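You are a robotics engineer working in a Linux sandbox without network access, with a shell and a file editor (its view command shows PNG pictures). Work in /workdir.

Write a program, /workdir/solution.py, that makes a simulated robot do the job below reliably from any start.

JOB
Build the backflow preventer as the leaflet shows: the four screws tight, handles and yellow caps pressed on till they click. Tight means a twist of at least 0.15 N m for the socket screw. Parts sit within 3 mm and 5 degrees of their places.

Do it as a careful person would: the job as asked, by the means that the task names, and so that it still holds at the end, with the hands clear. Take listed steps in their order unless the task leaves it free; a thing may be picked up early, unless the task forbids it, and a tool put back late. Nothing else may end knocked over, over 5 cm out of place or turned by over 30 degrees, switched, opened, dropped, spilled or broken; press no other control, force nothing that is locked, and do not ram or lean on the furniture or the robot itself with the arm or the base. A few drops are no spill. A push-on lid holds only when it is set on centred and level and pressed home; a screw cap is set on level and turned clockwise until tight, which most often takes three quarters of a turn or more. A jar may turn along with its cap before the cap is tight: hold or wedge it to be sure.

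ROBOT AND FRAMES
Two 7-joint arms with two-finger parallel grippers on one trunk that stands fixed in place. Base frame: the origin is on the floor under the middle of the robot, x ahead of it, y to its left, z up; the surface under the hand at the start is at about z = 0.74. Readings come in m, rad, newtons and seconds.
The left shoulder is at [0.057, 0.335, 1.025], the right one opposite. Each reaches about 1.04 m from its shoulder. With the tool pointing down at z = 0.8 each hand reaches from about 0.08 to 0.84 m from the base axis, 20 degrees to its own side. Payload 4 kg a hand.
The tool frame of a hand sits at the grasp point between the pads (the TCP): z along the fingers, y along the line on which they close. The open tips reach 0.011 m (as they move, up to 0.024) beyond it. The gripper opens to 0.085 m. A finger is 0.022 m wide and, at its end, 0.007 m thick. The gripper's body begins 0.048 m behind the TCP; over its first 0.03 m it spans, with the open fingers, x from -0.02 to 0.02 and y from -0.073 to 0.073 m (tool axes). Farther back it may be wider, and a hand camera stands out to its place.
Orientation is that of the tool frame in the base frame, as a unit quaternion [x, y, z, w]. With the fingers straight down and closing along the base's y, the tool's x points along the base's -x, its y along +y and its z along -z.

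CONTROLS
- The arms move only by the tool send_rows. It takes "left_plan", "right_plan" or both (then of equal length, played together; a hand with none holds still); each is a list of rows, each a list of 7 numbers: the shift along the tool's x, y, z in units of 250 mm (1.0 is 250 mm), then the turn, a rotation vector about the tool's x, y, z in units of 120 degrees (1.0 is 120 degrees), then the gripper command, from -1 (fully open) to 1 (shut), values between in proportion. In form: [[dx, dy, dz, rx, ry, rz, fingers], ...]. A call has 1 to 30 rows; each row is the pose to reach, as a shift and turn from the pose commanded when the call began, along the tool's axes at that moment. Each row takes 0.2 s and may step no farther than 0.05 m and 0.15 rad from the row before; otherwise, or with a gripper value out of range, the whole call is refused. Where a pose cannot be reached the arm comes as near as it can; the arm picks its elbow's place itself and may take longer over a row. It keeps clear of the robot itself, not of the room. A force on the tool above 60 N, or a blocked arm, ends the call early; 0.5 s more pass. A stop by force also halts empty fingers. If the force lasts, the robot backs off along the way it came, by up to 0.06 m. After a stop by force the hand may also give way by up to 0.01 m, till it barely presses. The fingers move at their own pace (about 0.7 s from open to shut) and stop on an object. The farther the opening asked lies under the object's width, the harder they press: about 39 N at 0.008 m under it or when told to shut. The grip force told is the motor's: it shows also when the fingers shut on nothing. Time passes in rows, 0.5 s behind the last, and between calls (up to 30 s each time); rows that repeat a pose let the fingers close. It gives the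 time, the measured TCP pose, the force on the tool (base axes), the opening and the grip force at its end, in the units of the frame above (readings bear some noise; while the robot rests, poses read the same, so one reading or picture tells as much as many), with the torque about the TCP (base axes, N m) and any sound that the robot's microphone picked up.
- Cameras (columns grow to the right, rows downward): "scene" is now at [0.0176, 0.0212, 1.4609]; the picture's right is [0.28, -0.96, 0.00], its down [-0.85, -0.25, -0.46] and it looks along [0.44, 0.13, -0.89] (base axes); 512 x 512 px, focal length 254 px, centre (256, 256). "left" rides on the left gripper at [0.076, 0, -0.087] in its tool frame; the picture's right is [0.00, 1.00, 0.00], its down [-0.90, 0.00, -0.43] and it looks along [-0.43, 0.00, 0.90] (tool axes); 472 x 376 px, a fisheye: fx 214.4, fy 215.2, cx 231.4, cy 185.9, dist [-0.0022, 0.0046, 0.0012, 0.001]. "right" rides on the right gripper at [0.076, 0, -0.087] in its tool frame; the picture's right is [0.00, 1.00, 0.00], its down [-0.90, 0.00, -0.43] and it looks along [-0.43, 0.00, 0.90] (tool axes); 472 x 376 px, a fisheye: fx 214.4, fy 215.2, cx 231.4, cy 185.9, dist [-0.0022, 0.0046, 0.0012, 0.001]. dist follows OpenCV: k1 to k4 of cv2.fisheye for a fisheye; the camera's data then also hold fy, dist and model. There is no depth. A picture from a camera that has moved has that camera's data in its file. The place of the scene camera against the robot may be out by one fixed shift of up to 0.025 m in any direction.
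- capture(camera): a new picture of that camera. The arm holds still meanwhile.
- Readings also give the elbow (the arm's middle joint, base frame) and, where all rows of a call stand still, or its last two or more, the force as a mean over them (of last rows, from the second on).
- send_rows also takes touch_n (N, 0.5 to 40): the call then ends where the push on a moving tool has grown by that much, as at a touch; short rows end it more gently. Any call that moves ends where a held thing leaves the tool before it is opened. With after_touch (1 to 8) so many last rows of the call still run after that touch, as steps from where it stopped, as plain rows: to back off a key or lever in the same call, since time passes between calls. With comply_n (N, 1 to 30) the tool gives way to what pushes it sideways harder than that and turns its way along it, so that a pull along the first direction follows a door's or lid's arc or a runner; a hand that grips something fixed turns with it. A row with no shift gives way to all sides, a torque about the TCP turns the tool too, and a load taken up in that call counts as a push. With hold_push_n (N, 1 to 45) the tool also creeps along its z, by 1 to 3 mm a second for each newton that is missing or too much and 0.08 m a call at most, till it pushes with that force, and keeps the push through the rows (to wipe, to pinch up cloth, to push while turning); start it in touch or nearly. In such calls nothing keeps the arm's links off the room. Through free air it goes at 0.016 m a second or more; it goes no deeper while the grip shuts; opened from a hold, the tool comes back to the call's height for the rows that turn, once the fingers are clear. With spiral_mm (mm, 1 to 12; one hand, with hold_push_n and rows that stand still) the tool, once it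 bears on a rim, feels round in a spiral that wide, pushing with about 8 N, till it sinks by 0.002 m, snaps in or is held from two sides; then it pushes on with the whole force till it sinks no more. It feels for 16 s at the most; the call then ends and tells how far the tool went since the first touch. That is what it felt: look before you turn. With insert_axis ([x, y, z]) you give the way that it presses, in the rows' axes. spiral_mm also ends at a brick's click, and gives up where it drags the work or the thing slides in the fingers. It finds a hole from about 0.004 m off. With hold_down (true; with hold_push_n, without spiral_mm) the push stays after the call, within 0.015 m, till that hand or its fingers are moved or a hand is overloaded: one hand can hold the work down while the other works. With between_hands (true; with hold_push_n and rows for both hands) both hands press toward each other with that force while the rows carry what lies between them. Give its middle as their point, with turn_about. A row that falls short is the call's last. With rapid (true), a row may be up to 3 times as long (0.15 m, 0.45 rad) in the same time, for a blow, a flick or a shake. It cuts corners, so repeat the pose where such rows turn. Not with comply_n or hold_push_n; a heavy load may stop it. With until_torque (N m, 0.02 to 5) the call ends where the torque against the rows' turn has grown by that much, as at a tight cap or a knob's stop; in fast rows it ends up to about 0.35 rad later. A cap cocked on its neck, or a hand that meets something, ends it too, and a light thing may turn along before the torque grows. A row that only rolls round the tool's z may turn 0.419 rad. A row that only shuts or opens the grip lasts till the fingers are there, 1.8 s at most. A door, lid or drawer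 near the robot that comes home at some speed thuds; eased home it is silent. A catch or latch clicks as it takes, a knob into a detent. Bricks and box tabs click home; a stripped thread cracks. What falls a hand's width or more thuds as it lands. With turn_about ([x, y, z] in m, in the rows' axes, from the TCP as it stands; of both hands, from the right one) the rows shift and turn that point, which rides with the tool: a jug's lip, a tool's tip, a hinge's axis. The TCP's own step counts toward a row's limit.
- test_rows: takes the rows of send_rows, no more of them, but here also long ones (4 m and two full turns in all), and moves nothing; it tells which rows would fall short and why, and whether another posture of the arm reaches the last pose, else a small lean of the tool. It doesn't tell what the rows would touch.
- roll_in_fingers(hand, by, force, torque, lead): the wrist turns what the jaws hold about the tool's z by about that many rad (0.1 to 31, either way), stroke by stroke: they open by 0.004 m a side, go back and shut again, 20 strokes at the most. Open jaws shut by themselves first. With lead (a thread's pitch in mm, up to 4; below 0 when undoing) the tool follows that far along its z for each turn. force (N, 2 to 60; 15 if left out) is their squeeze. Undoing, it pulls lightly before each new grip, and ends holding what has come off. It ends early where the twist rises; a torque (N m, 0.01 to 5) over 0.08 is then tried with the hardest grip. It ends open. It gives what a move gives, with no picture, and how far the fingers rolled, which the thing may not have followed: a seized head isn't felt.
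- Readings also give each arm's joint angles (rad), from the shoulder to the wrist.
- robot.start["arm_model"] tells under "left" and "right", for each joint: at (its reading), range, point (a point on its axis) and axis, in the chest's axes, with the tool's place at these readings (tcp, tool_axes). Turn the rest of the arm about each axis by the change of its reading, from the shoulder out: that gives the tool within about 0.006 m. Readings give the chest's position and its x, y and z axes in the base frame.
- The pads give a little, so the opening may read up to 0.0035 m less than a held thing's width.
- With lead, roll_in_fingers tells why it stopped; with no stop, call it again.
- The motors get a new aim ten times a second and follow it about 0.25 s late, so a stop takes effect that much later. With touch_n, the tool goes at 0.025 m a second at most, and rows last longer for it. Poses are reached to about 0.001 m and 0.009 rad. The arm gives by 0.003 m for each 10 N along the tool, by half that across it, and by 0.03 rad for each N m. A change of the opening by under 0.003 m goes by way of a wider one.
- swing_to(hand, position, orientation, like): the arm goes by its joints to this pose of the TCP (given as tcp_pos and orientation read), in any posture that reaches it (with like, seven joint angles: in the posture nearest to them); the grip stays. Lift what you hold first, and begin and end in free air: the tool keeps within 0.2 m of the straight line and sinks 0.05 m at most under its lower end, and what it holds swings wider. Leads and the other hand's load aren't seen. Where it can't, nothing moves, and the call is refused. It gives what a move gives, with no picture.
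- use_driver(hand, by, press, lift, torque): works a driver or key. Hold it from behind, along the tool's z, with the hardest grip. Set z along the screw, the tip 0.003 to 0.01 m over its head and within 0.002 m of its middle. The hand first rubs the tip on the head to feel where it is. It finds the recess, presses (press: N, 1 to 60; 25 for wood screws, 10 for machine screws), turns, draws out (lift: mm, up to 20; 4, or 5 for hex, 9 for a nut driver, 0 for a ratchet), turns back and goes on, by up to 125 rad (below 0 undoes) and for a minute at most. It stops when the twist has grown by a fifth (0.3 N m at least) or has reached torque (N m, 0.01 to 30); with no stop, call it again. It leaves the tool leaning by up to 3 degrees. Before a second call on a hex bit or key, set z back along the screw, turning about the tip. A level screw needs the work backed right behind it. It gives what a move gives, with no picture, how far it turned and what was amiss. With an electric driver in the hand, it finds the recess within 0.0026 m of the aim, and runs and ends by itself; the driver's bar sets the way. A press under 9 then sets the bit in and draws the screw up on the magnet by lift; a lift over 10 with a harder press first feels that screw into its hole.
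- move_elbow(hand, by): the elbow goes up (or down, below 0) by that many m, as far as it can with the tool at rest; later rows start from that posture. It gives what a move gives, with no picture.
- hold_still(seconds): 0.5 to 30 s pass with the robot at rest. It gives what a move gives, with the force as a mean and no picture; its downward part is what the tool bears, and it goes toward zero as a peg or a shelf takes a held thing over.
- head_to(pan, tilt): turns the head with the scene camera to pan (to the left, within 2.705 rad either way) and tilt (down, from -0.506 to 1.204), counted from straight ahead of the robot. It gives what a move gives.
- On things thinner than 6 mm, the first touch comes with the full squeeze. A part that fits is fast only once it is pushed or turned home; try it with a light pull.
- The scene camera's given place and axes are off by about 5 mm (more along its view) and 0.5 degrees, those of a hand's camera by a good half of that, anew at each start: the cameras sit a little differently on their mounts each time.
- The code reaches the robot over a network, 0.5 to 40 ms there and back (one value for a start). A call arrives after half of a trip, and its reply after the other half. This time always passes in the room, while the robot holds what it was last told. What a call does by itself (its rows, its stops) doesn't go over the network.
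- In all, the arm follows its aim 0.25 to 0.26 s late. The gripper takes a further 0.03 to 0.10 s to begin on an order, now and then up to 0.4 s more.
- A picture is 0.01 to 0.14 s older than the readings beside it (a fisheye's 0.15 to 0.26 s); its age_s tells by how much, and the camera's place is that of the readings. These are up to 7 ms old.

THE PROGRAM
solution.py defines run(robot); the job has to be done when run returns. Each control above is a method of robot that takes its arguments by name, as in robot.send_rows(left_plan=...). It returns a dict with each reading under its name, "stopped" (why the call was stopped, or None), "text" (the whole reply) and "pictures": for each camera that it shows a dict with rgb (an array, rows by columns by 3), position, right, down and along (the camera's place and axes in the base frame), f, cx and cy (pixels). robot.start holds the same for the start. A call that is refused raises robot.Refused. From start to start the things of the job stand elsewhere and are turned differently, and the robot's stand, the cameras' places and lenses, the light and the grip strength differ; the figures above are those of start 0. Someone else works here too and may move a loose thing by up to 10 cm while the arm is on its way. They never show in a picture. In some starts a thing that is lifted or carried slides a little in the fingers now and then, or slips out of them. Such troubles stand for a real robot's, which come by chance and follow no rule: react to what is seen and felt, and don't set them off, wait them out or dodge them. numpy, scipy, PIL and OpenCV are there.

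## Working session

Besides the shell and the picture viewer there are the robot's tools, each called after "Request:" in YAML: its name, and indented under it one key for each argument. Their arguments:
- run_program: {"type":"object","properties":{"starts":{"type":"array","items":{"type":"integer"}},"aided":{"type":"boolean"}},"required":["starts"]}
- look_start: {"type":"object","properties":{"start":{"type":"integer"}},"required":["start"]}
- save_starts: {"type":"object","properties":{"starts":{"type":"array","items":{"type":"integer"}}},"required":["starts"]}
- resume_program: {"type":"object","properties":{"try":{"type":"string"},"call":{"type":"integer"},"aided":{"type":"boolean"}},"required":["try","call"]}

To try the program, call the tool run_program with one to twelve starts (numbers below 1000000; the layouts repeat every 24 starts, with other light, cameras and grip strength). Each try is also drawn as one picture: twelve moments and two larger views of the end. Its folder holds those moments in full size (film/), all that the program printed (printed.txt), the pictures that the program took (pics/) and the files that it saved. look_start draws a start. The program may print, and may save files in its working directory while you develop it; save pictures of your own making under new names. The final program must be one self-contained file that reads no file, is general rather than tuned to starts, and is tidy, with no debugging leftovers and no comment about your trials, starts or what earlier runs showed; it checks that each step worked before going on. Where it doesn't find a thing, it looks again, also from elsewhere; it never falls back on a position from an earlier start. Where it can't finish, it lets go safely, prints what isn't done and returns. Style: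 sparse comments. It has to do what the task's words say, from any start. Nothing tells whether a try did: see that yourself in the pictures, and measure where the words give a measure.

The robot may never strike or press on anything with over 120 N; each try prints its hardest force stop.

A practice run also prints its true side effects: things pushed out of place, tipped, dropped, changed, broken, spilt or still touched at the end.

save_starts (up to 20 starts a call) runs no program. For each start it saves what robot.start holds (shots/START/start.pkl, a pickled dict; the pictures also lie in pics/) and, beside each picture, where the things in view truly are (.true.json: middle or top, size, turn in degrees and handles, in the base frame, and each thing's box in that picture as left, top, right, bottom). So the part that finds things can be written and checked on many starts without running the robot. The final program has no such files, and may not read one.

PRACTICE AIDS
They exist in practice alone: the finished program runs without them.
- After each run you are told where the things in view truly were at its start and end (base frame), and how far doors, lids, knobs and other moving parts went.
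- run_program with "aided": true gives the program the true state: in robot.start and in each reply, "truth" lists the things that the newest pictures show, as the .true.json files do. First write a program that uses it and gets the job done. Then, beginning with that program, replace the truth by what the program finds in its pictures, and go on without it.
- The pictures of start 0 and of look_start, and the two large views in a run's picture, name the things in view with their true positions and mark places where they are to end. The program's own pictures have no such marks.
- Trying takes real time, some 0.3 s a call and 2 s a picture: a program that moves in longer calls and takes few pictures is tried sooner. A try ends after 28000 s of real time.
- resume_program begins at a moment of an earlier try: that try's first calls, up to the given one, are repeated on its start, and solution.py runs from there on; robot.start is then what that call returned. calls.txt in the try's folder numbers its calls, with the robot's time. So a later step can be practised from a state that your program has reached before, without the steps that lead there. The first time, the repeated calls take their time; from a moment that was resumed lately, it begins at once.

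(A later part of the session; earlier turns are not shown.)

Request:
run_program:
  starts: [12,13,15,16,17,19,21,23,24,26,33,34]
  aided: true

```text
start 12: the program ran to its end; ended at 1324 s after 640 calls; force stops 0; side effects: none; picture: runs/026_start12/film.png
truly, at the start (base frame, m): check seat middle [0.697, 0.148, 0.75], turned -41.0 degrees; check poppet middle [0.529, 0.211, 0.756], turned -100.0 degrees; check seat middle [0.412, -0.18, 0.75], turned 176.0 degrees; check poppet middle [0.563, 0.033, 0.756], turned 71.0 degrees; cover gasket middle [0.547, 0.336, 0.759], turned -94.0 degrees; domed cover middle [0.425, 0.29, 0.756], turned -90.0 degrees; socket screw middle [0.388, 0.066, 0.756], turned -152.0 degrees; socket screw middle [0.439, -0.003, 0.756], turned -146.0 degrees; socket screw middle [0.382, -0.074, 0.756], turned -43.0 degrees; socket screw middle [0.385, -0.004, 0.756], turned -11.0 degrees; wing handle middle [0.464, 0.108, 0.749], turned -115.0 degrees; wing handle middle [0.541, 0.145, 0.749], turned -123.0 degrees; test cap middle [0.465, -0.044, 0.748], turned 0.0 degrees; test cap middle [0.484, 0.227, 0.748], turned 88.0 degrees; test cap middle [0.606, -0.023, 0.748], turned 136.0 degrees; screw block middle [0.53, -0.095, 0.753], turned -90.0 degrees
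truly, at the end (base frame, m): cover gasket middle [0.645, 0.09, 0.801], turned 90.0 degrees; domed cover middle [0.645, 0.09, 0.819], turned -90.0 degrees; socket screw middle [0.663, 0.032, 0.808], turned -151.0 degrees; socket screw middle [0.627, 0.148, 0.808], turned -53.0 degrees; socket screw middle [0.627, 0.032, 0.808], turned -45.0 degrees; wing handle middle [0.645, 0.22, 0.807], turned -91.0 degrees; wing handle middle [0.645, -0.04, 0.807], turned 90.0 degrees; test cap middle [0.595, 0.09, 0.805], turned 45.0 degrees; test cap middle [0.645, 0.0, 0.806], turned 54.0 degrees; green drip tube middle [0.463, -0.418, 0.744]; blue plug middle [0.562, -0.486, 0.747], turned -90.0 degrees; green plug middle [0.562, -0.442, 0.747], turned -90.0 degrees; green plug middle [0.562, -0.394, 0.747], turned -90.0 degrees; red drip tube middle [0.463, -0.326, 0.744]; red plug middle [0.562, -0.35, 0.747], turned -90.0 degrees; gasket rest middle [0.546, 0.336, 0.749], turned -94.0 degrees

start 13: the program ran to its end; ended at 1314 s after 632 calls; force stops 0; side effects: none; picture: runs/026_start13/film.png
truly, at the start (base frame, m): check seat middle [0.392, -0.124, 0.75], turned -107.0 degrees; check poppet middle [0.417, 0.044, 0.756], turned 163.0 degrees; check seat middle [0.491, 0.033, 0.75], turned 77.0 degrees; check poppet middle [0.364, 0.078, 0.756], turned -90.0 degrees; cover gasket middle [0.511, 0.278, 0.759], turned -91.0 degrees; domed cover middle [0.376, 0.271, 0.756], turned -95.0 degrees; socket screw middle [0.458, 0.176, 0.756], turned 156.0 degrees; socket screw middle [0.512, 0.143, 0.756], turned 19.0 degrees; socket screw middle [0.5, 0.095, 0.756], turned 132.0 degrees; socket screw middle [0.467, -0.024, 0.756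], turned 23.0 degrees; wing handle middle [0.563, -0.186, 0.749], turned 15.0 degrees; wing handle middle [0.415, 0.125, 0.749], turned -90.0 degrees; test cap middle [0.347, -0.055, 0.748], turned 162.0 degrees; test cap middle [0.403, -0.031, 0.748], turned -159.0 degrees; test cap middle [0.434, -0.205, 0.748], turned -143.0 degrees; screw block middle [0.48, -0.145, 0.753], turned -90.0 degrees
truly, at the end (base frame, m): cover gasket middle [0.595, 0.041, 0.801], turned -90.0 degrees; domed cover middle [0.595, 0.04, 0.819], turned -90.0 degrees; socket screw middle [0.577, -0.018, 0.808], turned 157.0 degrees; socket screw middle [0.577, 0.098, 0.808], turned 56.0 degrees; socket screw middle [0.613, 0.098, 0.808], turned 127.0 degrees; socket screw middle [0.613, -0.018, 0.808], turned 86.0 degrees; wing handle middle [0.595, -0.09, 0.807], turned 90.0 degrees; wing handle middle [0.595, 0.17, 0.807], turned -89.0 degrees; test cap middle [0.545, 0.04, 0.805], turned -144.0 degrees; test cap middle [0.595, 0.13, 0.805], turned 156.0 degrees; test cap middle [0.595, -0.05, 0.805], turned 97.0 degrees; blue plug middle [0.512, -0.536, 0.747], turned -90.0 degrees; green drip tube middle [0.412, -0.468, 0.744]; green plug middle [0.511, -0.492, 0.747], turned -90.0 degrees; green plug middle [0.511, -0.444, 0.747], turned -90.0 degrees; red drip tube middle [0.412, -0.376, 0.744]

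start 15: the program ran to its end; ended at 2011 s after 1073 calls; force stops 0; side effects: none; picture: runs/026_start15/film.png
truly, at the start (base frame, m): check seat middle [0.347, -0.128, 0.75], turned 134.0 degrees; check poppet middle [0.281, -0.17, 0.756], turned 14.0 degrees; check seat middle [0.327, -0.067, 0.75], turned 94.0 degrees; check poppet middle [0.376, 0.113, 0.756], turned 174.0 degrees; cover gasket middle [0.421, 0.225, 0.759], turned -120.0 degrees; domed cover middle [0.293, 0.152, 0.756], turned -92.0 degrees; socket screw middle [0.259, -0.093, 0.756], turned -50.0 degrees; socket screw middle [0.397, 0.046, 0.756], turned -141.0 degrees; socket screw middle [0.449, 0.084, 0.756], turned 58.0 degrees; socket screw middle [0.454, 0.012, 0.756], turned -83.0 degrees; wing handle middle [0.291, -0.232, 0.749], turned 84.0 degrees; wing handle middle [0.378, -0.265, 0.749], turned 79.0 degrees; test cap middle [0.41, -0.038, 0.748], turned 178.0 degrees; test cap middle [0.348, -0.187, 0.748], turned -53.0 degrees; test cap middle [0.292, 0.029, 0.748], turned 45.0 degrees; tee hex key middle [0.581, 0.2, 0.808], turned -5.0 degrees
truly, at the end (base frame, m): cover gasket middle [0.545, -0.011, 0.801], turned -91.0 degrees; domed cover middle [0.545, -0.01, 0.819], turned -90.0 degrees; socket screw middle [0.563, -0.068, 0.808], turned -18.0 degrees; socket screw middle [0.527, -0.068, 0.809], turned -6.0 degrees; socket screw middle [0.527, 0.048, 0.808], turned -11.0 degrees; wing handle middle [0.545, 0.12, 0.807], turned 91.0 degrees; wing handle middle [0.376, -0.268, 0.749], turned 79.0 degrees; test cap middle [0.409, -0.038, 0.748], turned 177.0 degrees; test cap middle [0.351, -0.187, 0.748], turned -58.0 degrees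; test cap middle [0.292, 0.029, 0.748], turned 45.0 degrees; blue plug middle [0.462, -0.586, 0.747], turned -90.0 degrees; green plug middle [0.462, -0.542, 0.747], turned -90.0 degrees; green drip tube middle [0.363, -0.518, 0.744]; green plug middle [0.462, -0.494, 0.747], turned -90.0 degrees; red plug middle [0.462, -0.45, 0.747], turned -90.0 degrees; red drip tube middle [0.363, -0.426, 0.744]
GAVE UP the left arm was stopped: stopped in row 4 (left hand): the held thing left the tool; the commanded pose is now the measured one
GAVE UP the handle does not go in
GAVE UP the cap does not go in

start 16: the program ran to its end; ended at 715 s after 421 calls; force stops 0; side effects: none; picture: runs/026_start16/film.png
truly, at the start (base frame, m): check seat middle [0.374, 0.133, 0.75], turned 52.0 degrees; check seat middle [0.404, -0.125, 0.75], turned -179.0 degrees; check poppet middle [0.543, 0.108, 0.756], turned 13.0 degrees; cover gasket middle [0.504, 0.346, 0.759], turned -79.0 degrees; domed cover middle [0.404, 0.322, 0.756], turned -86.0 degrees; socket screw middle [0.59, -0.125, 0.756], turned -17.0 degrees; socket screw middle [0.526, 0.196, 0.756], turned -167.0 degrees; socket screw middle [0.542, 0.066, 0.756], turned -80.0 degrees; socket screw middle [0.39, 0.074, 0.756], turned 27.0 degrees; wing handle middle [0.447, 0.044, 0.749], turned 36.0 degrees; wing handle middle [0.457, 0.189, 0.749], turned -71.0 degrees; test cap middle [0.592, 0.222, 0.748], turned -180.0 degrees; test cap middle [0.577, 0.056, 0.748], turned 125.0 degrees; test cap middle [0.455, 0.121, 0.748], turned -144.0 degrees; gasket rest middle [0.504, 0.346, 0.749], turned -79.0 degrees; screw block middle [0.53, -0.045, 0.753], turned -90.0 degrees
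truly, at the end (base frame, m): cover gasket middle [0.644, 0.14, 0.801], turned -90.0 degrees; domed cover middle [0.645, 0.14, 0.819], turned -90.0 degrees; socket screw middle [0.663, 0.198, 0.816], turned 43.0 degrees; socket screw middle [0.663, 0.082, 0.816], turned 162.0 degrees; socket screw middle [0.543, 0.05, 0.745], turned -27.0 degrees; socket screw middle [0.627, 0.198, 0.816], turned 27.0 degrees; wing handle middle [0.645, 0.27, 0.807], turned -90.0 degrees; wing handle middle [0.645, 0.01, 0.807], turned -90.0 degrees; test cap middle [0.645, 0.05, 0.805], turned 101.0 degrees; test cap middle [0.645, 0.23, 0.806], turned 35.0 degrees; test cap middle [0.595, 0.14, 0.805], turned -108.0 degrees; blue plug middle [0.562, -0.436, 0.747], turned -90.0 degrees; green drip tube middle [0.462, -0.368, 0.744]; green plug middle [0.561, -0.392, 0.747], turned -90.0 degrees; gasket rest middle [0.504, 0.346, 0.749], turned -79.0 degrees; rubber patch middle [0.435, -0.845, 0.748], turned -90.0 degrees
GAVE UP no hand can take a screw to its place

start 17: the program ran to its end; ended at 1567 s after 822 calls; force stops 0; side effects: none; picture: runs/026_start17/film.png
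truly, at the start (base frame, m): check seat middle [0.489, 0.301, 0.75], turned 66.0 degrees; check poppet middle [0.306, -0.073, 0.756], turned 73.0 degrees; check seat middle [0.366, -0.105, 0.75], turned 67.0 degrees; check poppet middle [0.488, -0.076, 0.756], turned 178.0 degrees; cover gasket middle [0.417, 0.235, 0.759], turned -92.0 degrees; domed cover middle [0.297, 0.297, 0.756], turned 134.0 degrees; socket screw middle [0.302, 0.042, 0.756], turned 114.0 degrees; socket screw middle [0.406, 0.133, 0.756], turned 49.0 degrees; socket screw middle [0.365, -0.162, 0.756], turned 75.0 degrees; socket screw middle [0.306, -0.283, 0.756], turned -178.0 degrees; wing handle middle [0.387, 0.03, 0.749], turned 3.0 degrees; wing handle middle [0.483, 0.087, 0.749], turned -30.0 degrees; test cap middle [0.416, 0.07, 0.748], turned -143.0 degrees; test cap middle [0.553, -0.18, 0.748], turned -66.0 degrees; test cap middle [0.342, 0.188, 0.748], turned 132.0 degrees; tee hex key middle [0.578, 0.35, 0.808], turned 11.0 degrees
truly, at the end (base frame, m): cover gasket middle [0.545, 0.091, 0.801], turned -90.0 degrees; domed cover middle [0.545, 0.089, 0.819], turned 90.0 degrees; socket screw middle [0.527, 0.032, 0.808], turned 98.0 degrees; socket screw middle [0.563, 0.032, 0.808], turned 68.0 degrees; wing handle middle [0.545, -0.04, 0.807], turned -90.0 degrees; wing handle middle [0.545, 0.22, 0.807], turned -90.0 degrees; test cap middle [0.454, 0.31, 0.748], turned 132.0 degrees; test cap middle [0.545, 0.0, 0.805], turned 16.0 degrees; test cap middle [0.495, 0.09, 0.806], turned 72.0 degrees; blue plug middle [0.462, -0.486, 0.747], turned -90.0 degrees; green plug middle [0.461, -0.442, 0.747], turned -90.0 degrees; green drip tube middle [0.362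, -0.418, 0.744]; green plug middle [0.461, -0.394, 0.747], turned -90.0 degrees; tee hex key middle [0.581, 0.351, 0.808], turned 11.0 degrees; red plug middle [0.461, -0.35, 0.747], turned -90.0 degrees; red drip tube middle [0.362, -0.326, 0.744]
GAVE UP the left arm fell short
GAVE UP no cap was found

start 19: the program ran to its end; ended at 1300 s after 620 calls; force stops 0; side effects: none; picture: runs/026_start19/film.png
truly, at the start (base frame, m): check seat middle [0.336, -0.201, 0.75], turned 83.0 degrees; check poppet middle [0.543, 0.161, 0.756], turned 6.0 degrees; check seat middle [0.389, -0.132, 0.75], turned 145.0 degrees; check poppet middle [0.476, -0.014, 0.756], turned 75.0 degrees; cover gasket middle [0.472, 0.253, 0.759], turned -91.0 degrees; domed cover middle [0.373, 0.25, 0.756], turned 109.0 degrees; socket screw middle [0.334, -0.093, 0.756], turned 137.0 degrees; socket screw middle [0.371, -0.062, 0.756], turned -21.0 degrees; socket screw middle [0.472, 0.049, 0.756], turned 76.0 degrees; socket screw middle [0.538, -0.16, 0.756], turned -150.0 degrees; wing handle middle [0.381, 0.052, 0.749], turned -109.0 degrees; wing handle middle [0.396, -0.2, 0.749], turned 141.0 degrees; test cap middle [0.347, 0.11, 0.748], turned -77.0 degrees; test cap middle [0.492, 0.107, 0.748], turned -136.0 degrees; test cap middle [0.568, -0.024, 0.748], turned 91.0 degrees; yellow plug middle [0.512, -0.308, 0.747], turned -90.0 degrees
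truly, at the end (base frame, m): cover gasket middle [0.595, 0.039, 0.801], turned -90.0 degrees; domed cover middle [0.594, 0.04, 0.819], turned 90.0 degrees; socket screw middle [0.613, 0.098, 0.808], turned -122.0 degrees; socket screw middle [0.613, -0.018, 0.808], turned 23.0 degrees; socket screw middle [0.577, 0.098, 0.808], turned 114.0 degrees; socket screw middle [0.577, -0.018, 0.808], turned -104.0 degrees; wing handle middle [0.595, 0.17, 0.807], turned -90.0 degrees; wing handle middle [0.595, -0.09, 0.807], turned 90.0 degrees; test cap middle [0.545, 0.04, 0.806], turned -137.0 degrees; test cap middle [0.595, -0.05, 0.806], turned 164.0 degrees; test cap middle [0.595, 0.13, 0.805], turned 151.0 degrees; blue plug middle [0.512, -0.536, 0.747], turned -90.0 degrees; green drip tube middle [0.413, -0.468, 0.744]; green plug middle [0.512, -0.492, 0.747], turned -90.0 degrees; green plug middle [0.512, -0.444, 0.747], turned -90.0 degrees; red drip tube middle [0.413, -0.376, 0.744]

start 21: the program ran to its end; ended at 1394 s after 689 calls; force stops 0; side effects: none; picture: runs/026_start21/film.png
truly, at the start (base frame, m): check seat middle [0.321, 0.111, 0.75], turned 175.0 degrees; check poppet middle [0.356, 0.03, 0.756], turned 68.0 degrees; check seat middle [0.454, 0.086, 0.75], turned -167.0 degrees; check poppet middle [0.385, -0.022, 0.756], turned 157.0 degrees; cover gasket middle [0.441, 0.274, 0.759], turned -100.0 degrees; domed cover middle [0.271, 0.225, 0.756], turned 70.0 degrees; socket screw middle [0.311, -0.032, 0.756], turned -165.0 degrees; socket screw middle [0.401, 0.076, 0.756], turned 21.0 degrees; socket screw middle [0.42, 0.129, 0.756], turned -174.0 degrees; socket screw middle [0.28, -0.181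, 0.756], turned -99.0 degrees; wing handle middle [0.256, 0.082, 0.749], turned -140.0 degrees; wing handle middle [0.55, -0.065, 0.749], turned -57.0 degrees; test cap middle [0.237, 0.02, 0.748], turned -76.0 degrees; test cap middle [0.465, 0.151, 0.748], turned 152.0 degrees; test cap middle [0.271, -0.091, 0.748], turned -70.0 degrees; tee hex key middle [0.577, 0.249, 0.808], turned -22.0 degrees
truly, at the end (base frame, m): cover gasket middle [0.495, 0.04, 0.801], turned -90.0 degrees; domed cover middle [0.496, 0.04, 0.819], turned 90.0 degrees; socket screw middle [0.477, 0.098, 0.808], turned -176.0 degrees; socket screw middle [0.513, 0.098, 0.808], turned 11.0 degrees; socket screw middle [0.513, -0.018, 0.808], turned 172.0 degrees; socket screw middle [0.477, -0.018, 0.808], turned -89.0 degrees; wing handle middle [0.495, 0.17, 0.807], turned -90.0 degrees; wing handle middle [0.495, -0.09, 0.807], turned 90.0 degrees; test cap middle [0.495, 0.13, 0.806], turned -55.0 degrees; test cap middle [0.495, -0.05, 0.805], turned -124.0 degrees; test cap middle [0.445, 0.04, 0.805], turned -25.0 degrees; blue plug middle [0.412, -0.536, 0.747], turned -90.0 degrees; green plug middle [0.412, -0.492, 0.747], turned -90.0 degrees; green plug middle [0.412, -0.444, 0.747], turned -90.0 degrees; green drip tube middle [0.313, -0.468, 0.744]; red plug middle [0.412, -0.4, 0.747], turned -90.0 degrees
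GAVE UP no cover was found

start 23: the program ran to its end; ended at 1381 s after 637 calls; force stops 0; side effects: none; picture: runs/026_start23/film.png
truly, at the start (base frame, m): check seat middle [0.628, -0.135, 0.75], turned 92.0 degrees; check poppet middle [0.629, 0.027, 0.756], turned 150.0 degrees; check seat middle [0.527, 0.175, 0.75], turned 57.0 degrees; check poppet middle [0.65, 0.102, 0.756], turned -91.0 degrees; cover gasket middle [0.42, 0.219, 0.759], turned -52.0 degrees; domed cover middle [0.364, 0.146, 0.756], turned -44.0 degrees; socket screw middle [0.699, -0.094, 0.756], turned -158.0 degrees; socket screw middle [0.534, 0.074, 0.756], turned -38.0 degrees; socket screw middle [0.591, -0.087, 0.756], turned -29.0 degrees; wing handle middle [0.874, -0.01, 0.749], turned 32.0 degrees; wing handle middle [0.663, -0.057, 0.749], turned -48.0 degrees; test cap middle [0.452, 0.032, 0.748], turned 65.0 degrees; test cap middle [0.533, 0.024, 0.748], turned -115.0 degrees; tee hex key middle [0.491, 0.361, 0.808], turned 53.0 degrees; gasket rest middle [0.42, 0.219, 0.749], turned -52.0 degrees; key block middle [0.491, 0.361, 0.761], turned 53.0 degrees
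truly, at the end (base frame, m): cover gasket middle [0.676, 0.166, 0.801], turned -45.0 degrees; domed cover middle [0.675, 0.166, 0.819], turned -45.0 degrees; socket screw middle [0.729, 0.138, 0.808], turned -157.0 degrees; socket screw middle [0.704, 0.112, 0.808], turned -122.0 degrees; socket screw middle [0.622, 0.194, 0.808], turned -26.0 degrees; socket screw middle [0.647, 0.22, 0.808], turned -26.0 degrees; wing handle middle [0.583, 0.258, 0.807], turned 135.0 degrees; wing handle middle [0.457, 0.147, 0.749], turned 49.0 degrees; test cap middle [0.612, 0.23, 0.805], turned 51.0 degrees; test cap middle [0.739, 0.103, 0.806], turned -62.0 degrees; test cap middle [0.64, 0.131, 0.806], turned -40.0 degrees; tee hex key middle [0.491, 0.361, 0.808], turned 53.0 degrees; key block middle [0.491, 0.361, 0.761], turned 53.0 degrees; gasket rest middle [0.42, 0.219, 0.749], turned -52.0 degrees
GAVE UP no handle was found

start 24: the program ran to its end; ended at 1425 s after 682 calls; force stops 0; side effects: none; picture: runs/026_start24/film.png
truly, at the start (base frame, m): check seat middle [0.21, -0.011, 0.75], turned -173.0 degrees; check poppet middle [0.279, -0.063, 0.756], turned -111.0 degrees; check seat middle [0.447, 0.202, 0.75], turned -72.0 degrees; check poppet middle [0.249, -0.111, 0.756], turned 81.0 degrees; cover gasket middle [0.354, 0.307, 0.759], turned -86.0 degrees; domed cover middle [0.26, 0.381, 0.756], turned 101.0 degrees; socket screw middle [0.413, 0.276, 0.756], turned 174.0 degrees; socket screw middle [0.477, -0.086, 0.756], turned 16.0 degrees; socket screw middle [0.32, -0.137, 0.756], turned -89.0 degrees; socket screw middle [0.302, -0.181, 0.756], turned -85.0 degrees; wing handle middle [0.444, 0.059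, 0.749], turned -75.0 degrees; wing handle middle [0.277, 0.064, 0.749], turned 59.0 degrees; test cap middle [0.434, 0.126, 0.748], turned -11.0 degrees; test cap middle [0.324, 0.179, 0.748], turned 58.0 degrees; test cap middle [0.335, 0.129, 0.748], turned 53.0 degrees; tee hex key middle [0.498, 0.356, 0.808], turned -2.0 degrees
truly, at the end (base frame, m): cover gasket middle [0.495, 0.14, 0.801], turned -90.0 degrees; domed cover middle [0.495, 0.14, 0.819], turned 90.0 degrees; socket screw middle [0.513, 0.082, 0.808], turned 171.0 degrees; socket screw middle [0.477, 0.082, 0.808], turned 26.0 degrees; socket screw middle [0.477, 0.198, 0.808], turned -126.0 degrees; wing handle middle [0.445, 0.058, 0.749], turned -75.0 degrees; wing handle middle [0.495, 0.01, 0.807], turned 90.0 degrees; test cap middle [0.449, 0.139, 0.748], turned -48.0 degrees; test cap middle [0.495, 0.05, 0.806], turned 88.0 degrees; test cap middle [0.445, 0.14, 0.806], turned 4.0 degrees; blue plug middle [0.412, -0.436, 0.747], turned -90.0 degrees; green plug middle [0.411, -0.392, 0.747], turned -90.0 degrees; holed grey pipe middle [0.46, -0.82, 0.768], turned 0.0 degrees; key block middle [0.498, 0.356, 0.761], turned -2.0 degrees; green drip tube middle [0.312, -0.368, 0.744]; green plug middle [0.411, -0.344, 0.747], turned -90.0 degrees
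GAVE UP the right arm was stopped: stopped in row 1 (right hand): the held thing left the tool; the commanded pose is now the measured one
GAVE UP the key slipped out
GAVE UP the left arm was stopped: stopped in row 6 (left hand): the arm was blocked (hand on something outside); the commanded pose is now the measured one
GAVE UP the right arm fell short

start 26: the program ran to its end; ended at 1299 s after 532 calls; force stops 0; side effects: bf key is still touched; picture: runs/026_start26/film.png
truly, at the start (base frame, m): check seat middle [0.544, -0.141, 0.75], turned 0.0 degrees; check poppet middle [0.647, 0.094, 0.756], turned -47.0 degrees; check seat middle [0.7, -0.245, 0.75], turned -115.0 degrees; check poppet middle [0.682, -0.058, 0.756], turned 82.0 degrees; cover gasket middle [0.63, 0.224, 0.759], turned -101.0 degrees; domed cover middle [0.513, 0.191, 0.756], turned -106.0 degrees; socket screw middle [0.709, 0.116, 0.756], turned -25.0 degrees; socket screw middle [0.694, -0.127, 0.756], turned 87.0 degrees; socket screw middle [0.558, -0.056, 0.756], turned -142.0 degrees; wing handle middle [0.576, 0.013, 0.749], turned 4.0 degrees; wing handle middle [0.57, -0.239, 0.749], turned -133.0 degrees; test cap middle [0.499, -0.285, 0.748], turned -8.0 degrees; test cap middle [0.498, -0.201, 0.748], turned -79.0 degrees; gasket rest middle [0.63, 0.224, 0.749], turned -101.0 degrees; tee hex key middle [0.758, 0.228, 0.808], turned 11.0 degrees; yellow drip tube middle [0.563, -0.334, 0.744]
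truly, at the end (base frame, m): cover gasket middle [0.745, -0.01, 0.801], turned -90.0 degrees; domed cover middle [0.746, -0.009, 0.819], turned -90.0 degrees; socket screw middle [0.727, -0.068, 0.808], turned 130.0 degrees; socket screw middle [0.763, -0.068, 0.808], turned -96.0 degrees; wing handle middle [0.576, 0.013, 0.749], turned 4.0 degrees; wing handle middle [0.57, -0.239, 0.749], turned -133.0 degrees; test cap middle [0.499, -0.285, 0.748], turned -8.0 degrees; test cap middle [0.498, -0.201, 0.748], turned -79.0 degrees; test cap middle [0.706, 0.012, 0.748], turned 85.0 degrees; tee hex key middle [0.762, 0.049, 0.878], turned -31.0 degrees; backflow leaflet middle [0.972, -0.018, 0.873], turned -85.0 degrees; key block middle [0.758, 0.227, 0.761], turned 11.0 degrees; gasket rest middle [0.63, 0.224, 0.749], turned -101.0 degrees; green drip tube middle [0.563, -0.518, 0.744]; screw block middle [0.63, -0.195, 0.753], turned -90.0 degrees; red drip tube middle [0.563, -0.426, 0.744]
GAVE UP the left arm was stopped: stopped in row 4 (left hand): the arm was blocked; the commanded pose is now the measured one
Not done: the left arm was stopped: stopped in row 4 (left hand): the arm was blocked; the commanded pose is now the measured one

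start 33: the program ran to its end; ended at 1380 s after 620 calls; force stops 0; side effects: none; picture: runs/026_start33/film.png
truly, at the start (base frame, m): check seat middle [0.562, 0.032, 0.75], turned 158.0 degrees; check poppet middle [0.427, -0.074, 0.756], turned 167.0 degrees; check seat middle [0.363, -0.195, 0.75], turned -128.0 degrees; cover gasket middle [0.471, 0.141, 0.759], turned -91.0 degrees; domed cover middle [0.375, 0.156, 0.756], turned -100.0 degrees; socket screw middle [0.481, -0.06, 0.756], turned 149.0 degrees; socket screw middle [0.404, 0.004, 0.756], turned 151.0 degrees; socket screw middle [0.486, 0.044, 0.756], turned -95.0 degrees; socket screw middle [0.438, 0.045, 0.756], turned -75.0 degrees; wing handle middle [0.354, -0.292, 0.749], turned -178.0 degrees; wing handle middle [0.425, -0.285, 0.749], turned 84.0 degrees; test cap middle [0.374, -0.05, 0.748], turned -159.0 degrees; test cap middle [0.559, -0.075, 0.748], turned 64.0 degrees; test cap middle [0.46, 0.002, 0.748], turned -64.0 degrees; tee hex key middle [0.589, 0.174, 0.808], turned -17.0 degrees; gasket rest middle [0.471, 0.141, 0.749], turned -91.0 degrees
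truly, at the end (base frame, m): cover gasket middle [0.595, -0.06, 0.801], turned -90.0 degrees; domed cover middle [0.595, -0.059, 0.819], turned -90.0 degrees; socket screw middle [0.577, -0.118, 0.808], turned 157.0 degrees; socket screw middle [0.613, -0.002, 0.808], turned 150.0 degrees; socket screw middle [0.577, -0.002, 0.808], turned -56.0 degrees; socket screw middle [0.613, -0.118, 0.808], turned -170.0 degrees; wing handle middle [0.595, 0.07, 0.807], turned 90.0 degrees; wing handle middle [0.595, -0.19, 0.807], turned -91.0 degrees; test cap middle [0.595, 0.03, 0.805], turned -114.0 degrees; test cap middle [0.561, -0.067, 0.748], turned 140.0 degrees; test cap middle [0.545, -0.06, 0.805], turned -108.0 degrees; green drip tube middle [0.413, -0.568, 0.744]; green plug middle [0.512, -0.592, 0.747], turned -90.0 degrees; red drip tube middle [0.413, -0.476, 0.744]; green plug middle [0.512, -0.544, 0.747], turned -90.0 degrees; blue plug middle [0.512, -0.636, 0.747], turned -90.0 degrees
GAVE UP no hand can take a cap to its place

start 34: the program ran to its end; ended at 703 s after 410 calls; force stops 0; side effects: none; picture: runs/026_start34/film.png
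truly, at the start (base frame, m): check seat middle [0.509, -0.18, 0.75], turned -149.0 degrees; check poppet middle [0.4, -0.001, 0.756], turned -161.0 degrees; check seat middle [0.312, -0.039, 0.75], turned -72.0 degrees; check poppet middle [0.281, -0.152, 0.756], turned 146.0 degrees; cover gasket middle [0.365, 0.172, 0.759], turned -84.0 degrees; domed cover middle [0.255, 0.242, 0.756], turned -90.0 degrees; socket screw middle [0.249, 0.006, 0.756], turned -57.0 degrees; socket screw middle [0.266, -0.036, 0.756], turned 32.0 degrees; socket screw middle [0.315, -0.108, 0.756], turned -60.0 degrees; socket screw middle [0.56, -0.231, 0.756], turned 177.0 degrees; wing handle middle [0.465, 0.128, 0.749], turned -73.0 degrees; wing handle middle [0.452, -0.058, 0.749], turned 176.0 degrees; test cap middle [0.327, 0.014, 0.748], turned -119.0 degrees; test cap middle [0.234, 0.112, 0.748], turned -94.0 degrees; test cap middle [0.271, 0.061, 0.748], turned -112.0 degrees; tee hex key middle [0.484, 0.261, 0.808], turned 20.0 degrees
truly, at the end (base frame, m): cover gasket middle [0.496, 0.039, 0.801], turned -90.0 degrees; domed cover middle [0.494, 0.04, 0.819], turned -90.0 degrees; socket screw middle [0.513, 0.098, 0.816], turned -71.0 degrees; socket screw middle [0.513, -0.018, 0.816], turned 51.0 degrees; socket screw middle [0.477, 0.098, 0.816], turned -45.0 degrees; socket screw middle [0.56, -0.231, 0.756], turned 177.0 degrees; wing handle middle [0.495, 0.17, 0.807], turned -89.0 degrees; wing handle middle [0.495, -0.09, 0.807], turned 89.0 degrees; test cap middle [0.445, 0.04, 0.806], turned -163.0 degrees; test cap middle [0.495, -0.05, 0.805], turned -83.0 degrees; blue plug middle [0.412, -0.536, 0.747], turned -90.0 degrees; green plug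 middle [0.411, -0.492, 0.747], turned -90.0 degrees; green plug middle [0.411, -0.444, 0.747], turned -90.0 degrees; green drip tube middle [0.312, -0.468, 0.744]; red plug middle [0.411, -0.4, 0.747], turned -90.0 degrees; red drip tube middle [0.312, -0.376, 0.744]
GAVE UP the right arm fell short
```

```bash
cd /workdir; cat dev/lg.sh dev/sq.sh; for s in 12 13 15 16 17 19 21 23 24 26 33 34; do echo "== $s"; grep -E "TROUBLE|GAVE|REFUSED|Trace|KEY|by hand|key tight|dragged" runs/026_start$s/log.txt | cut -c1-130 | sed 's/; the commanded.*//' | awk '{printf "%s; ", $0} END {print ""}' | sed 's/  */ /g'; done
```

```text
grep -v -E '^ *[0-9.]+ #[0-9]+     \.|found' runs/$1/log.txt | cut -c1-${2:-150}
sq () 
{ 
    sed -e 's/send_rows //; s/stops so far: [0-9]*//; s/; the commanded pose is now the measured one//; s/ q \[[^]]* \([-0-9.]*\) *\]/ q7 \1/; s/  */ /g; s/(right hand): //; s/stopped in //; s/the torque grew by the amount asked/TQ/; s/until_torque/ut/' | cut -c1-170
}
== 12
 924.9 #368 by hand True (-44.0, 0.808); 945.4 #382 by hand True (-151.0, 0.808); 959.2 #391 by hand True (-57.0, 0.808); 978.2 #404 by hand True (-45.0, 0.808); 989.0 #413 by hand True (-53.0, 0.808); 1188.4 #552 TROUBLE the cap does not go in; 1263.5 #601 TROUBLE the cap does not go in; 
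== 13
 238.7 #131 TROUBLE the fingers missed the poppet; 1045.8 #449 by hand True (57.0, 0.808); 1061.7 #462 by hand True (86.0, 0.808); 1084.2 #479 by hand True (127.0, 0.808); 1097.9 #489 by hand True (157.0, 0.808); 1112.3 #500 by hand True (56.0, 0.808); 
== 15
 996.1 #456 by hand False (-4.0, 0.808); 1033.0 #478 by hand False (-17.0, 0.808); 1066.4 #500 by hand False (68.0, 0.808); 1103.4 #523 by hand False (-136.0, 0.808); 1103.4 #523 KEY left cost 0.0 tilt 0.00; 1158.4 #555 key tight (-11.0, 0.808); 1194.8 #576 key tight (-18.0, 0.808); 1204.7 #585 key tight (64.0, 0.808); 1328.5 #642 key tight (-165.0, 0.808); 1329.9 #643 GAVE UP the left arm was stopped: stopped in row 4 (left hand): the held thing left the tool; 1429.1 #710 TROUBLE the handle does not go in; 1509.5 #762 TROUBLE the handle does not go in; 1586.6 #811 TROUBLE the handle does not go in; 1670.3 #866 TROUBLE the handle does not go in; 1670.3 #866 GAVE UP the handle does not go in; 1743.9 #916 TROUBLE the cap does not go in; 1825.7 #963 TROUBLE the cap does not go in; 1905.4 #1012 TROUBLE the cap does not go in; 1988.9 #1063 TROUBLE the cap does not go in; 1988.9 #1063 GAVE UP the cap does not go in; 
== 16
 360.9 #206 TROUBLE the left arm was stopped: stopped in row 7 (left hand): the held thing left the tool; 426.9 #249 TROUBLE no screw was found; 446.1 #267 TROUBLE no screw was found; 492.6 #284 TROUBLE no hand can take a screw to its place; 492.6 #284 GAVE UP no hand can take a screw to its place; 
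== 17
1013.8 #469 by hand False (131.0, 0.808); 1044.2 #488 by hand False (77.0, 0.808); 1083.0 #515 by hand False (-59.0, 0.808); 1124.7 #541 by hand False (98.0, 0.808); 1124.7 #541 KEY left cost 0.0 tilt 0.00; 1152.3 #561 key tight (127.0, 0.808); 1190.2 #583 GAVE UP the left arm fell short; 1324.7 #666 TROUBLE the left arm was stopped: stopped in row 9 (left hand): the held thing left the tool; 1393.2 #710 TROUBLE the cap does not go in; 1470.5 #760 TROUBLE the cap does not go in; 1560.9 #820 TROUBLE no cap was found; 1560.9 #820 GAVE UP no cap was found; 
== 19
 963.9 #414 by hand True (116.0, 0.808); 980.2 #426 by hand True (23.0, 0.808); 1010.8 #445 by hand True (-122.0, 0.808); 1033.9 #458 by hand True (-104.0, 0.808); 1048.3 #470 by hand True (114.0, 0.808); 
== 21
 305.9 #171 TROUBLE the right arm was stopped: stopped in row 5 (right hand): the held thing left the tool; 307.1 #172 TROUBLE no cover was found; 327.1 #189 TROUBLE no cover was found; 374.6 #206 TROUBLE no cover was found; 374.6 #206 GAVE UP no cover was found; 1035.4 #455 by hand True (-172.0, 0.808); 1048.8 #465 by hand True (172.0, 0.808); 1070.0 #481 by hand True (11.0, 0.808); 1085.4 #492 by hand True (-89.0, 0.808); 1099.3 #504 by hand True (-176.0, 0.808); 1238.7 #600 TROUBLE the cap does not go in; 
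== 23
 974.2 #417 by hand True (-21.0, 0.808); 987.1 #426 by hand True (-158.0, 0.808); 1001.4 #437 by hand True (-26.0, 0.808); 1022.5 #453 by hand True (-123.0, 0.808); 1035.2 #463 by hand True (-26.0, 0.808); 1054.9 #475 TROUBLE the left arm was stopped: stopped in row 2 (left hand): the held thing left the tool; 1157.5 #522 TROUBLE no handle was found; 1216.0 #544 TROUBLE the handle is not where it was; 1238.5 #562 TROUBLE no handle was found; 1238.5 #562 GAVE UP no handle was found; 
== 24
 309.7 #171 TROUBLE the cover slipped out; 310.4 #172 GAVE UP the right arm was stopped: stopped in row 1 (right hand): the held thing left the tool; 953.0 #413 by hand False (-105.0, 0.808); 967.3 #424 by hand True (171.0, 0.808); 1001.2 #445 by hand False (-98.0, 0.808); 1036.1 #464 by hand False (26.0, 0.808); 1036.1 #464 KEY left cost 0.0 tilt 0.00; 1065.6 #484 key tight (-128.0, 0.808); 1071.5 #488 GAVE UP the key slipped out; 1134.0 #526 TROUBLE the left arm was stopped: stopped in row 6 (left hand): the arm was blocked (hand on something outside); the c; 1164.6 #544 TROUBLE the left arm was stopped: stopped in row 6 (left hand): the arm was blocked (hand on something outside); the c; 1194.4 #561 TROUBLE the left arm was stopped: stopped in row 6 (left hand): the arm was blocked (hand on something outside); the c; 1224.8 #578 TROUBLE the left arm was stopped: stopped in row 6 (left hand): the arm was blocked (hand on something outside); the c; 1224.8 #578 GAVE UP the left arm was stopped: stopped in row 6 (left hand): the arm was blocked (hand on something outside); the c; 1334.1 #645 TROUBLE the right arm was stopped: stopped in row 9 (right hand): the arm was blocked (hand on something outside); the; 1361.1 #656 TROUBLE the cap is not where it was; 1379.1 #673 TROUBLE no cap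 was found; 1416.3 #679 GAVE UP the right arm fell short; 
== 26
 212.7 #98 TROUBLE the fingers missed the seat; 1115.5 #440 by hand True (-71.0, 0.808); 1155.4 #460 by hand False (-87.0, 0.808); 1204.8 #481 by hand False (-88.0, 0.808); 1225.9 #493 by hand True (130.0, 0.808); 1225.9 #493 KEY left cost 3.7 tilt 0.60; 1271.0 #518 key tight (-96.0, 0.808); 1297.1 #531 GAVE UP the left arm was stopped: stopped in row 4 (left hand): the arm was blocked; 
== 33
 966.9 #425 by hand True (-57.0, 0.808); 988.1 #437 by hand True (-170.0, 0.808); 1005.9 #448 by hand True (150.0, 0.808); 1036.4 #466 by hand True (157.0, 0.808); 1051.1 #478 by hand True (-56.0, 0.808); 1317.4 #618 dragged 0.33 [-38.97 -22.5 0. ] [-8.39 6.13]; 1317.4 #618 TROUBLE no hand can take a cap to its place; 1345.4 #619 TROUBLE no hand can take a cap to its place; 1345.4 #619 TROUBLE no hand can take a cap to its place; 1345.4 #619 TROUBLE no hand can take a cap to its place; 1345.4 #619 GAVE UP no hand can take a cap to its place; 
== 34
 455.0 #264 TROUBLE something is in the fingers' way; 462.6 #267 TROUBLE the right arm fell short; 463.9 #268 GAVE UP the right arm fell short; 545.8 #305 dragged 0.49 [-31.82 31.82 0. ] [-31.41 31.23]; 
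```

```bash
cd /workdir; . dev/sq.sh; bash dev/lg.sh 026_start12 140 | awk '$1>990' | grep -v twist | awk '/push/{n++; if(n>5 && n%8) next} !/push/{n=0} {print}' | sed 's/  */ /g' | cut -c1-150 | head -70
```

```text
 996.6 #417 close look 0.61 [-0.2 -0.25] 0.6
1000.9 #420 in hand handle perp -0.2 [ 0.14 -0.51] -1.1 deg score 0.61 0.62 gap 17.3
1011.6 #425 in hand handle perp -0.1 [-0.81 1.02] -8.0 deg score 0.52 0.52 gap 17.3
1014.4 #427 push 8.5 [-0.06 0.18] [ 1.9 -0.4 -0.6] 
1017.1 #428 push 0.0 [-0.01 -0.26] [-0.4 0.9 5.9] heard: snap
1025.9 #437 inspect handle 0.67 [0.2 0.33 0.02] -0.1 deg
1025.9 #437 PLAN handle left cost 0.9 tilt 0.00 w 18+14 [-181.04 17.6 -60. ] -> [ 0. 130. -3.]
1033.8 #442 close look 0.63 [-0.29 -0.24] 0.8
1038.6 #446 in hand handle perp -0.3 [ 0.81 -1.71] -1.0 deg score 0.55 0.54 gap 17.6
1046.4 #451 in hand handle perp -0.5 [-2.24 2.38] -3.8 deg score 0.56 0.60 gap 17.6
1049.2 #453 push 7.8 [-0.15 0.26] [-2.6 0.7 0.6] 
1051.7 #454 push 0.0 [-0.41 0.34] [-6.3 2.4 8.7] heard: snap
1060.5 #463 inspect handle 0.68 [ 0.47 -0.06 0.41] -1.1 deg
1060.5 #463 PLAN cap left cost 0.2 tilt 0.00 w 16+14 [-179.85 -133.89 -60. ] -> [-50. 0. -3.]
1069.2 #467 close look 0.61 [-0.26 -0.33] -0.0
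1073.3 #470 in hand cap perp -0.1 [ 4.08 -5.99] -3.6 deg score 0.55 0.61 gap 15.8
1081.3 #475 in hand cap perp -0.4 [-0.88 0.48] 2.3 deg score 0.41 0.48 gap 15.8
1084.2 #477 push 7.8 [-0.18 0.05] [ 1.2 -1. 0.4] 
1086.8 #478 push 0.7 [ 0.18 -0.16] [-2.8 1.7 9.8] 
1095.6 #487 inspect cap 0.73 [-1.17 1.22 -2.49] -0.0 deg
1095.6 #487 PLAN cap left cost 0.4 tilt 0.00 w 16+14 [-160.93 137.07 -60. ] -> [ 0. 90. -3.]
1103.7 #491 close look 0.56 [-0.66 -0.37] 0.0
1107.7 #494 in hand cap perp 0.0 [ 2.3 -3.25] -0.4 deg score 0.47 0.45 gap 15.5
1116.6 #499 in hand cap perp 0.3 [ 0.66 -0.47] -2.6 deg score 0.43 0.46 gap 15.5
1119.3 #501 push 8.5 [ 0.08 -0.44] [0. 0.5 2.3] 
1122.0 #502 push 1.0 [ 0.22 -0.16] [-3.7 0.7 9.1] 
1130.8 #511 inspect cap 0.54 [-0.18 -0.81 -0.22] -0.0 deg
1130.8 #511 PLAN cap left cost 2.8 tilt 0.30 w 16+14 [ -38.32 -113.17 -60. ] -> [ 0. -90. -3.]
1139.4 #515 close look 0.81 [-0.16 -0.07] -0.0
1143.9 #519 in hand cap perp -0.7 [-1.18 0.46] 6.0 deg score 0.62 0.65 gap 15.5
1153.1 #524 in hand cap perp -0.5 [-0.22 -0.5 ] 2.6 deg score 0.59 0.65 gap 15.5
1155.8 #526 push 7.1 [0.01 0.37] [-0.6 0. 0.1] 
1158.4 #527 push 1.3 [ 0.51 -0.46] [-3.5 1.6 8.8] 
1160.0 #528 push 0.3 [ 0.03 -0.09] [-1.8 -0.1 -0.8] heard: snap | stopped in row 5 (left hand): the force on the tool changed by as much 
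1161.8 #529 push 0.3 [ 0.09 -0.05] [-1.2 0.4 -1.2] stopped in row 5 (left hand): the force on the tool changed by as much as was asked; 
1162.8 #530 push 0.3 [ 0.09 -0.05] [-0.7 1.4 -1.6] stopped in row 2 (left hand): the force on the tool changed by as much as was asked; 
1166.4 #533 push 0.3 [ 0.05 -0.07] [2.5 0.1 2.2] 
1175.6 #541 push 0.3 [ 0.05 -0.02] [-0.4 0.3 -0.1] stopped in row 5 (left hand): the force on the tool changed by as much as was asked; 
1184.1 #549 push 0.3 [0.01 0.01] [ 1.5 -0.5 0.4] stopped in row 2 (left hand): the force on the tool changed by as much as was asked; th
1188.4 #552 TROUBLE the cap does not go in
1196.4 #556 in hand cap perp -0.6 [-2.08 1.95] 5.9 deg score 0.66 0.74 gap 15.5
1206.1 #561 PLAN cap left cost 2.8 tilt 0.30 w 16+14 [ -38.48 -113.24 -60. ] -> [ 0. -90. -3.]
1211.1 #564 close look 0.81 [ 0.5 -0.42] -0.0
1215.2 #567 in hand cap perp -0.3 [ 4.15 -6.31] -1.5 deg score 0.62 0.68 gap 15.7
1225.7 #573 in hand cap perp -1.0 [-2.22 1.48] 5.7 deg score 0.59 0.67 gap 15.7
1228.4 #575 push 7.9 [-0.21 0.09] [0. 0.1 0.1] 
1231.0 #576 push 1.0 [ 0.44 -0.55] [-3.6 1.5 8.2] 
1232.8 #577 push 0.2 [ 0.07 -0.29] [-1. 1.4 -0.9] heard: snap | stopped in row 5 (left hand): the force on the tool changed by as much 
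1234.3 #578 push 0.2 [ 0.21 -0.25] [-3.1 0.6 -0.1] 
1236.2 #579 push 0.1 [ 0.15 -0.35] [-1.7 -0.7 -0.9] stopped in row 5 (left hand): the force on the tool changed by as much as was asked; 
1239.2 #582 push 0.1 [-0.01 -0.39] [ 0.1 -0.6 0.1] stopped in row 2 (left hand): the force on the tool changed by as much as was asked; 
1248.2 #590 push 1.3 [ 0.16 -0.49] [0. 0.1 0.9] stopped in row 5 (left hand): the force on the tool changed by as much as was asked; the
1259.4 #598 push 1.0 [-0.65 -0.15] [3.3 0.1 3.8] 
1263.5 #601 TROUBLE the cap does not go in
1271.7 #605 in hand cap perp -0.5 [-3.86 4.57] 4.5 deg score 0.68 0.73 gap 15.7
1285.5 #615 PLAN cap left cost 2.8 tilt 0.30 w 16+14 [ -37.98 -113.66 -60. ] -> [ 0. -90. -3.]
1290.2 #618 close look 0.83 [-0.79 0.25] 0.0
1294.5 #621 in hand cap perp -0.4 [ 0.12 -0.82] 3.8 deg score 0.66 0.70 gap 15.6
1303.7 #626 in hand cap perp -0.3 [-0.36 -0.04] 3.3 deg score 0.58 0.57 gap 15.6
1306.5 #628 push 8.2 [0.57 0.14] [-0.7 0.2 0. ] 
1309.2 #629 push 0.8 [ 0.25 -0.08] [-1.9 1.3 6.2] 
1318.0 #638 inspect cap 0.80 [ 4.46 0.07 14.37] -0.0 deg
```

```bash
cd /workdir; . dev/sq.sh; awk '$1>=1084 && $1<=1090' runs/026_start12/log.txt | sq | cut -c1-150; awk '$1>=1155 && $1<=1161' runs/026_start12/log.txt | sq| cut -c1-190; echo; for s in 12 13 15 16 17 19 21 23 24 33 34; do echo -n "$s: "; bash dev/lg.sh 026_start$s 200 | awk '/PLAN/{k=$4; n=0; if(k=="handle"||k=="cap") printf "| %s ", substr(k,1,1)} /push/&&(k=="handle"||k=="cap"){n++; if(n>=2&&n<=3){gsub(/\[ */,"[");gsub(/ *\]/,"]"); printf "%s/%s%s ", $4, $9, (/snap/?"S":"")}}'; echo; done; grep -h -o "heard: [a-z ,]*" runs/026_*/log.txt | sort | uniq -c
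```

```text
1084.2 #477 . l 5 {'touch_n': 4} [595.7 90.4 834.3] gap 15.8 grip 45.0 F [1.2, -1.0, 0.4] T [-0.01, 0.02, 0.0] q7 -0.35 
1084.2 #477 push 7.8 [-0.18 0.05] [ 1.2 -1. 0.4] 
1086.8 #478 . l 10 {'touch_n': 15} [595.7 89.9 827.2] gap 15.8 grip 44.4 F [-2.8, 1.7, 9.8] T [0.07, 0.04, 0.01] q7 -0.36 
1086.8 #478 push 0.7 [ 0.18 -0.16] [-2.8 1.7 9.8] 
1087.8 #479 . hold_still r 0 {'seconds': 0.5} [ 400.6 -580.1 1000.6] gap 85.2 grip 0.1 F [-0.6, 0.7, -0.2] T [0.01, -0.02, -0.01] q7 0.18 heard: snap
1088.5 #480 . l 1 [595.3 89.9 826.2] gap 15.8 grip 44.6 F [-0.8, 0.9, 3.7] T [-0.07, 0.05, -0.03] q7 -0.36 
1089.6 #481 . hold_still r 0 {'seconds': 0.5} [ 400.7 -580.1 1000.6] gap 85.2 grip 0.1 F [0.7, 0.0, -0.5] T [-0.02, 0.0, 0.01] q7 0.18 
1155.8 #526 . l 5 {'touch_n': 4} [645.2 5. 832.7] gap 15.5 grip 44.3 F [-0.6, 0.0, 0.1] T [-0.01, 0.0, 0.0] q7 1.12 
1155.8 #526 push 7.1 [0.01 0.37] [-0.6 0. 0.1] 
1158.4 #527 . l 10 {'touch_n': 15} [645.7 4. 826.9] gap 15.5 grip 44.7 F [-3.5, 1.6, 8.8] T [0.01, 0.05, 0.0] q7 1.12 
1158.4 #527 push 1.3 [ 0.51 -0.46] [-3.5 1.6 8.8] 
1160.0 #528 . l 5 {'touch_n': 4} [645.1 4.5 825.9] gap 15.5 grip 44.3 F [-1.8, -0.1, -0.8] T [0.0, 0.03, 0.02] q7 1.12 heard: snap | row 5 (left hand): the force on the t
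1160.0 #528 push 0.3 [ 0.03 -0.09] [-1.8 -0.1 -0.8] heard: snap | row 5 (left hand): the force on the tool changed by as much as was asked; the commanded pose now lies on

12: | h 0.0/5.9]S | h 0.0/8.7]S | c 0.7/9.8] | c 1.0/9.1] | c 1.3/8.8] 0.3/-0.8]S | c 1.0/8.2] 0.2/-0.9]S | c 0.8/6.2] 
13: | h -0.1/7.8]S | h 0.1/9.1]S | c 0.2/9.9]S | c -0.1/8.6]S | c 1.0/8.2] -0.2/-0.6]S 
15: | h 7.7/0.] 0.4/11.4]S | h 34.0/2.5] 33.7/5.3] | h 35.5/1.2] 34.9/0.7] | h 34.0/1.8] 33.7/3.6] | h 35.1/3.3] 35.2/2.1] | c 1.1/9.3] 0.3/0.5]S | c 25.0/3.9] 25.4/1.1] | c 26.2/2.7] 26.0/4.4] | c 11.4/3.5] 11.5/1.2] 
16: | h -0.1/8.]S | h 0.2/4.9]S | c 8.4/2.] 0.1/11.]S | c 0.7/9.8] | c 0.8/8.5] 
17: | h 9.6/1.1] -0.2/10.1]S | h | h 9.5/0.2] -0.1/8.2]S | c | c 1.1/7.7] 0.2/-1.1]S | c 6.2/-0.5] 1.1/8.5] | c 0.7/6.6] | c 8.3/1.7] 0.3/10.7]S 
19: | h 0.0/7.3]S | h -2.6/4.1]S | c 0.9/7.1] | c 0.7/8.3] | c | c 0.1/8.4]S 
21: | h -0.1/6.2]S | h 0.0/11.4]S | c 1.0/7.1] -0.0/-1.4]S | c 0.9/8.8] | c 0.1/10.2]S | c 0.1/10.4]S 
23: | h | h | h -0.2/8.4]S | h | c 0.2/9.]S | c 0.9/9.7] | c 1.0/7.4] 
24: | h -1.2/7.4]S | h | h | h | h | c 0.3/8.4] | c 0.8/9.4] | c | c 
33: | h 0.2/8.4]S | h | h 7.5/0.4] -0.1/6.2]S | c -0.1/8.6]S | c -0.2/9.]S | c 
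34: | h 0.2/10.3]S | h | h 0.5/6.4]S | c 8.7/3.3] -0.1/9.2]S | c 0.8/8.7] | c 0.3/10.]S 
      2 heard: pop
      8 heard: pop 
     68 heard: snap
     15 heard: snap 
      1 heard: thud 
```

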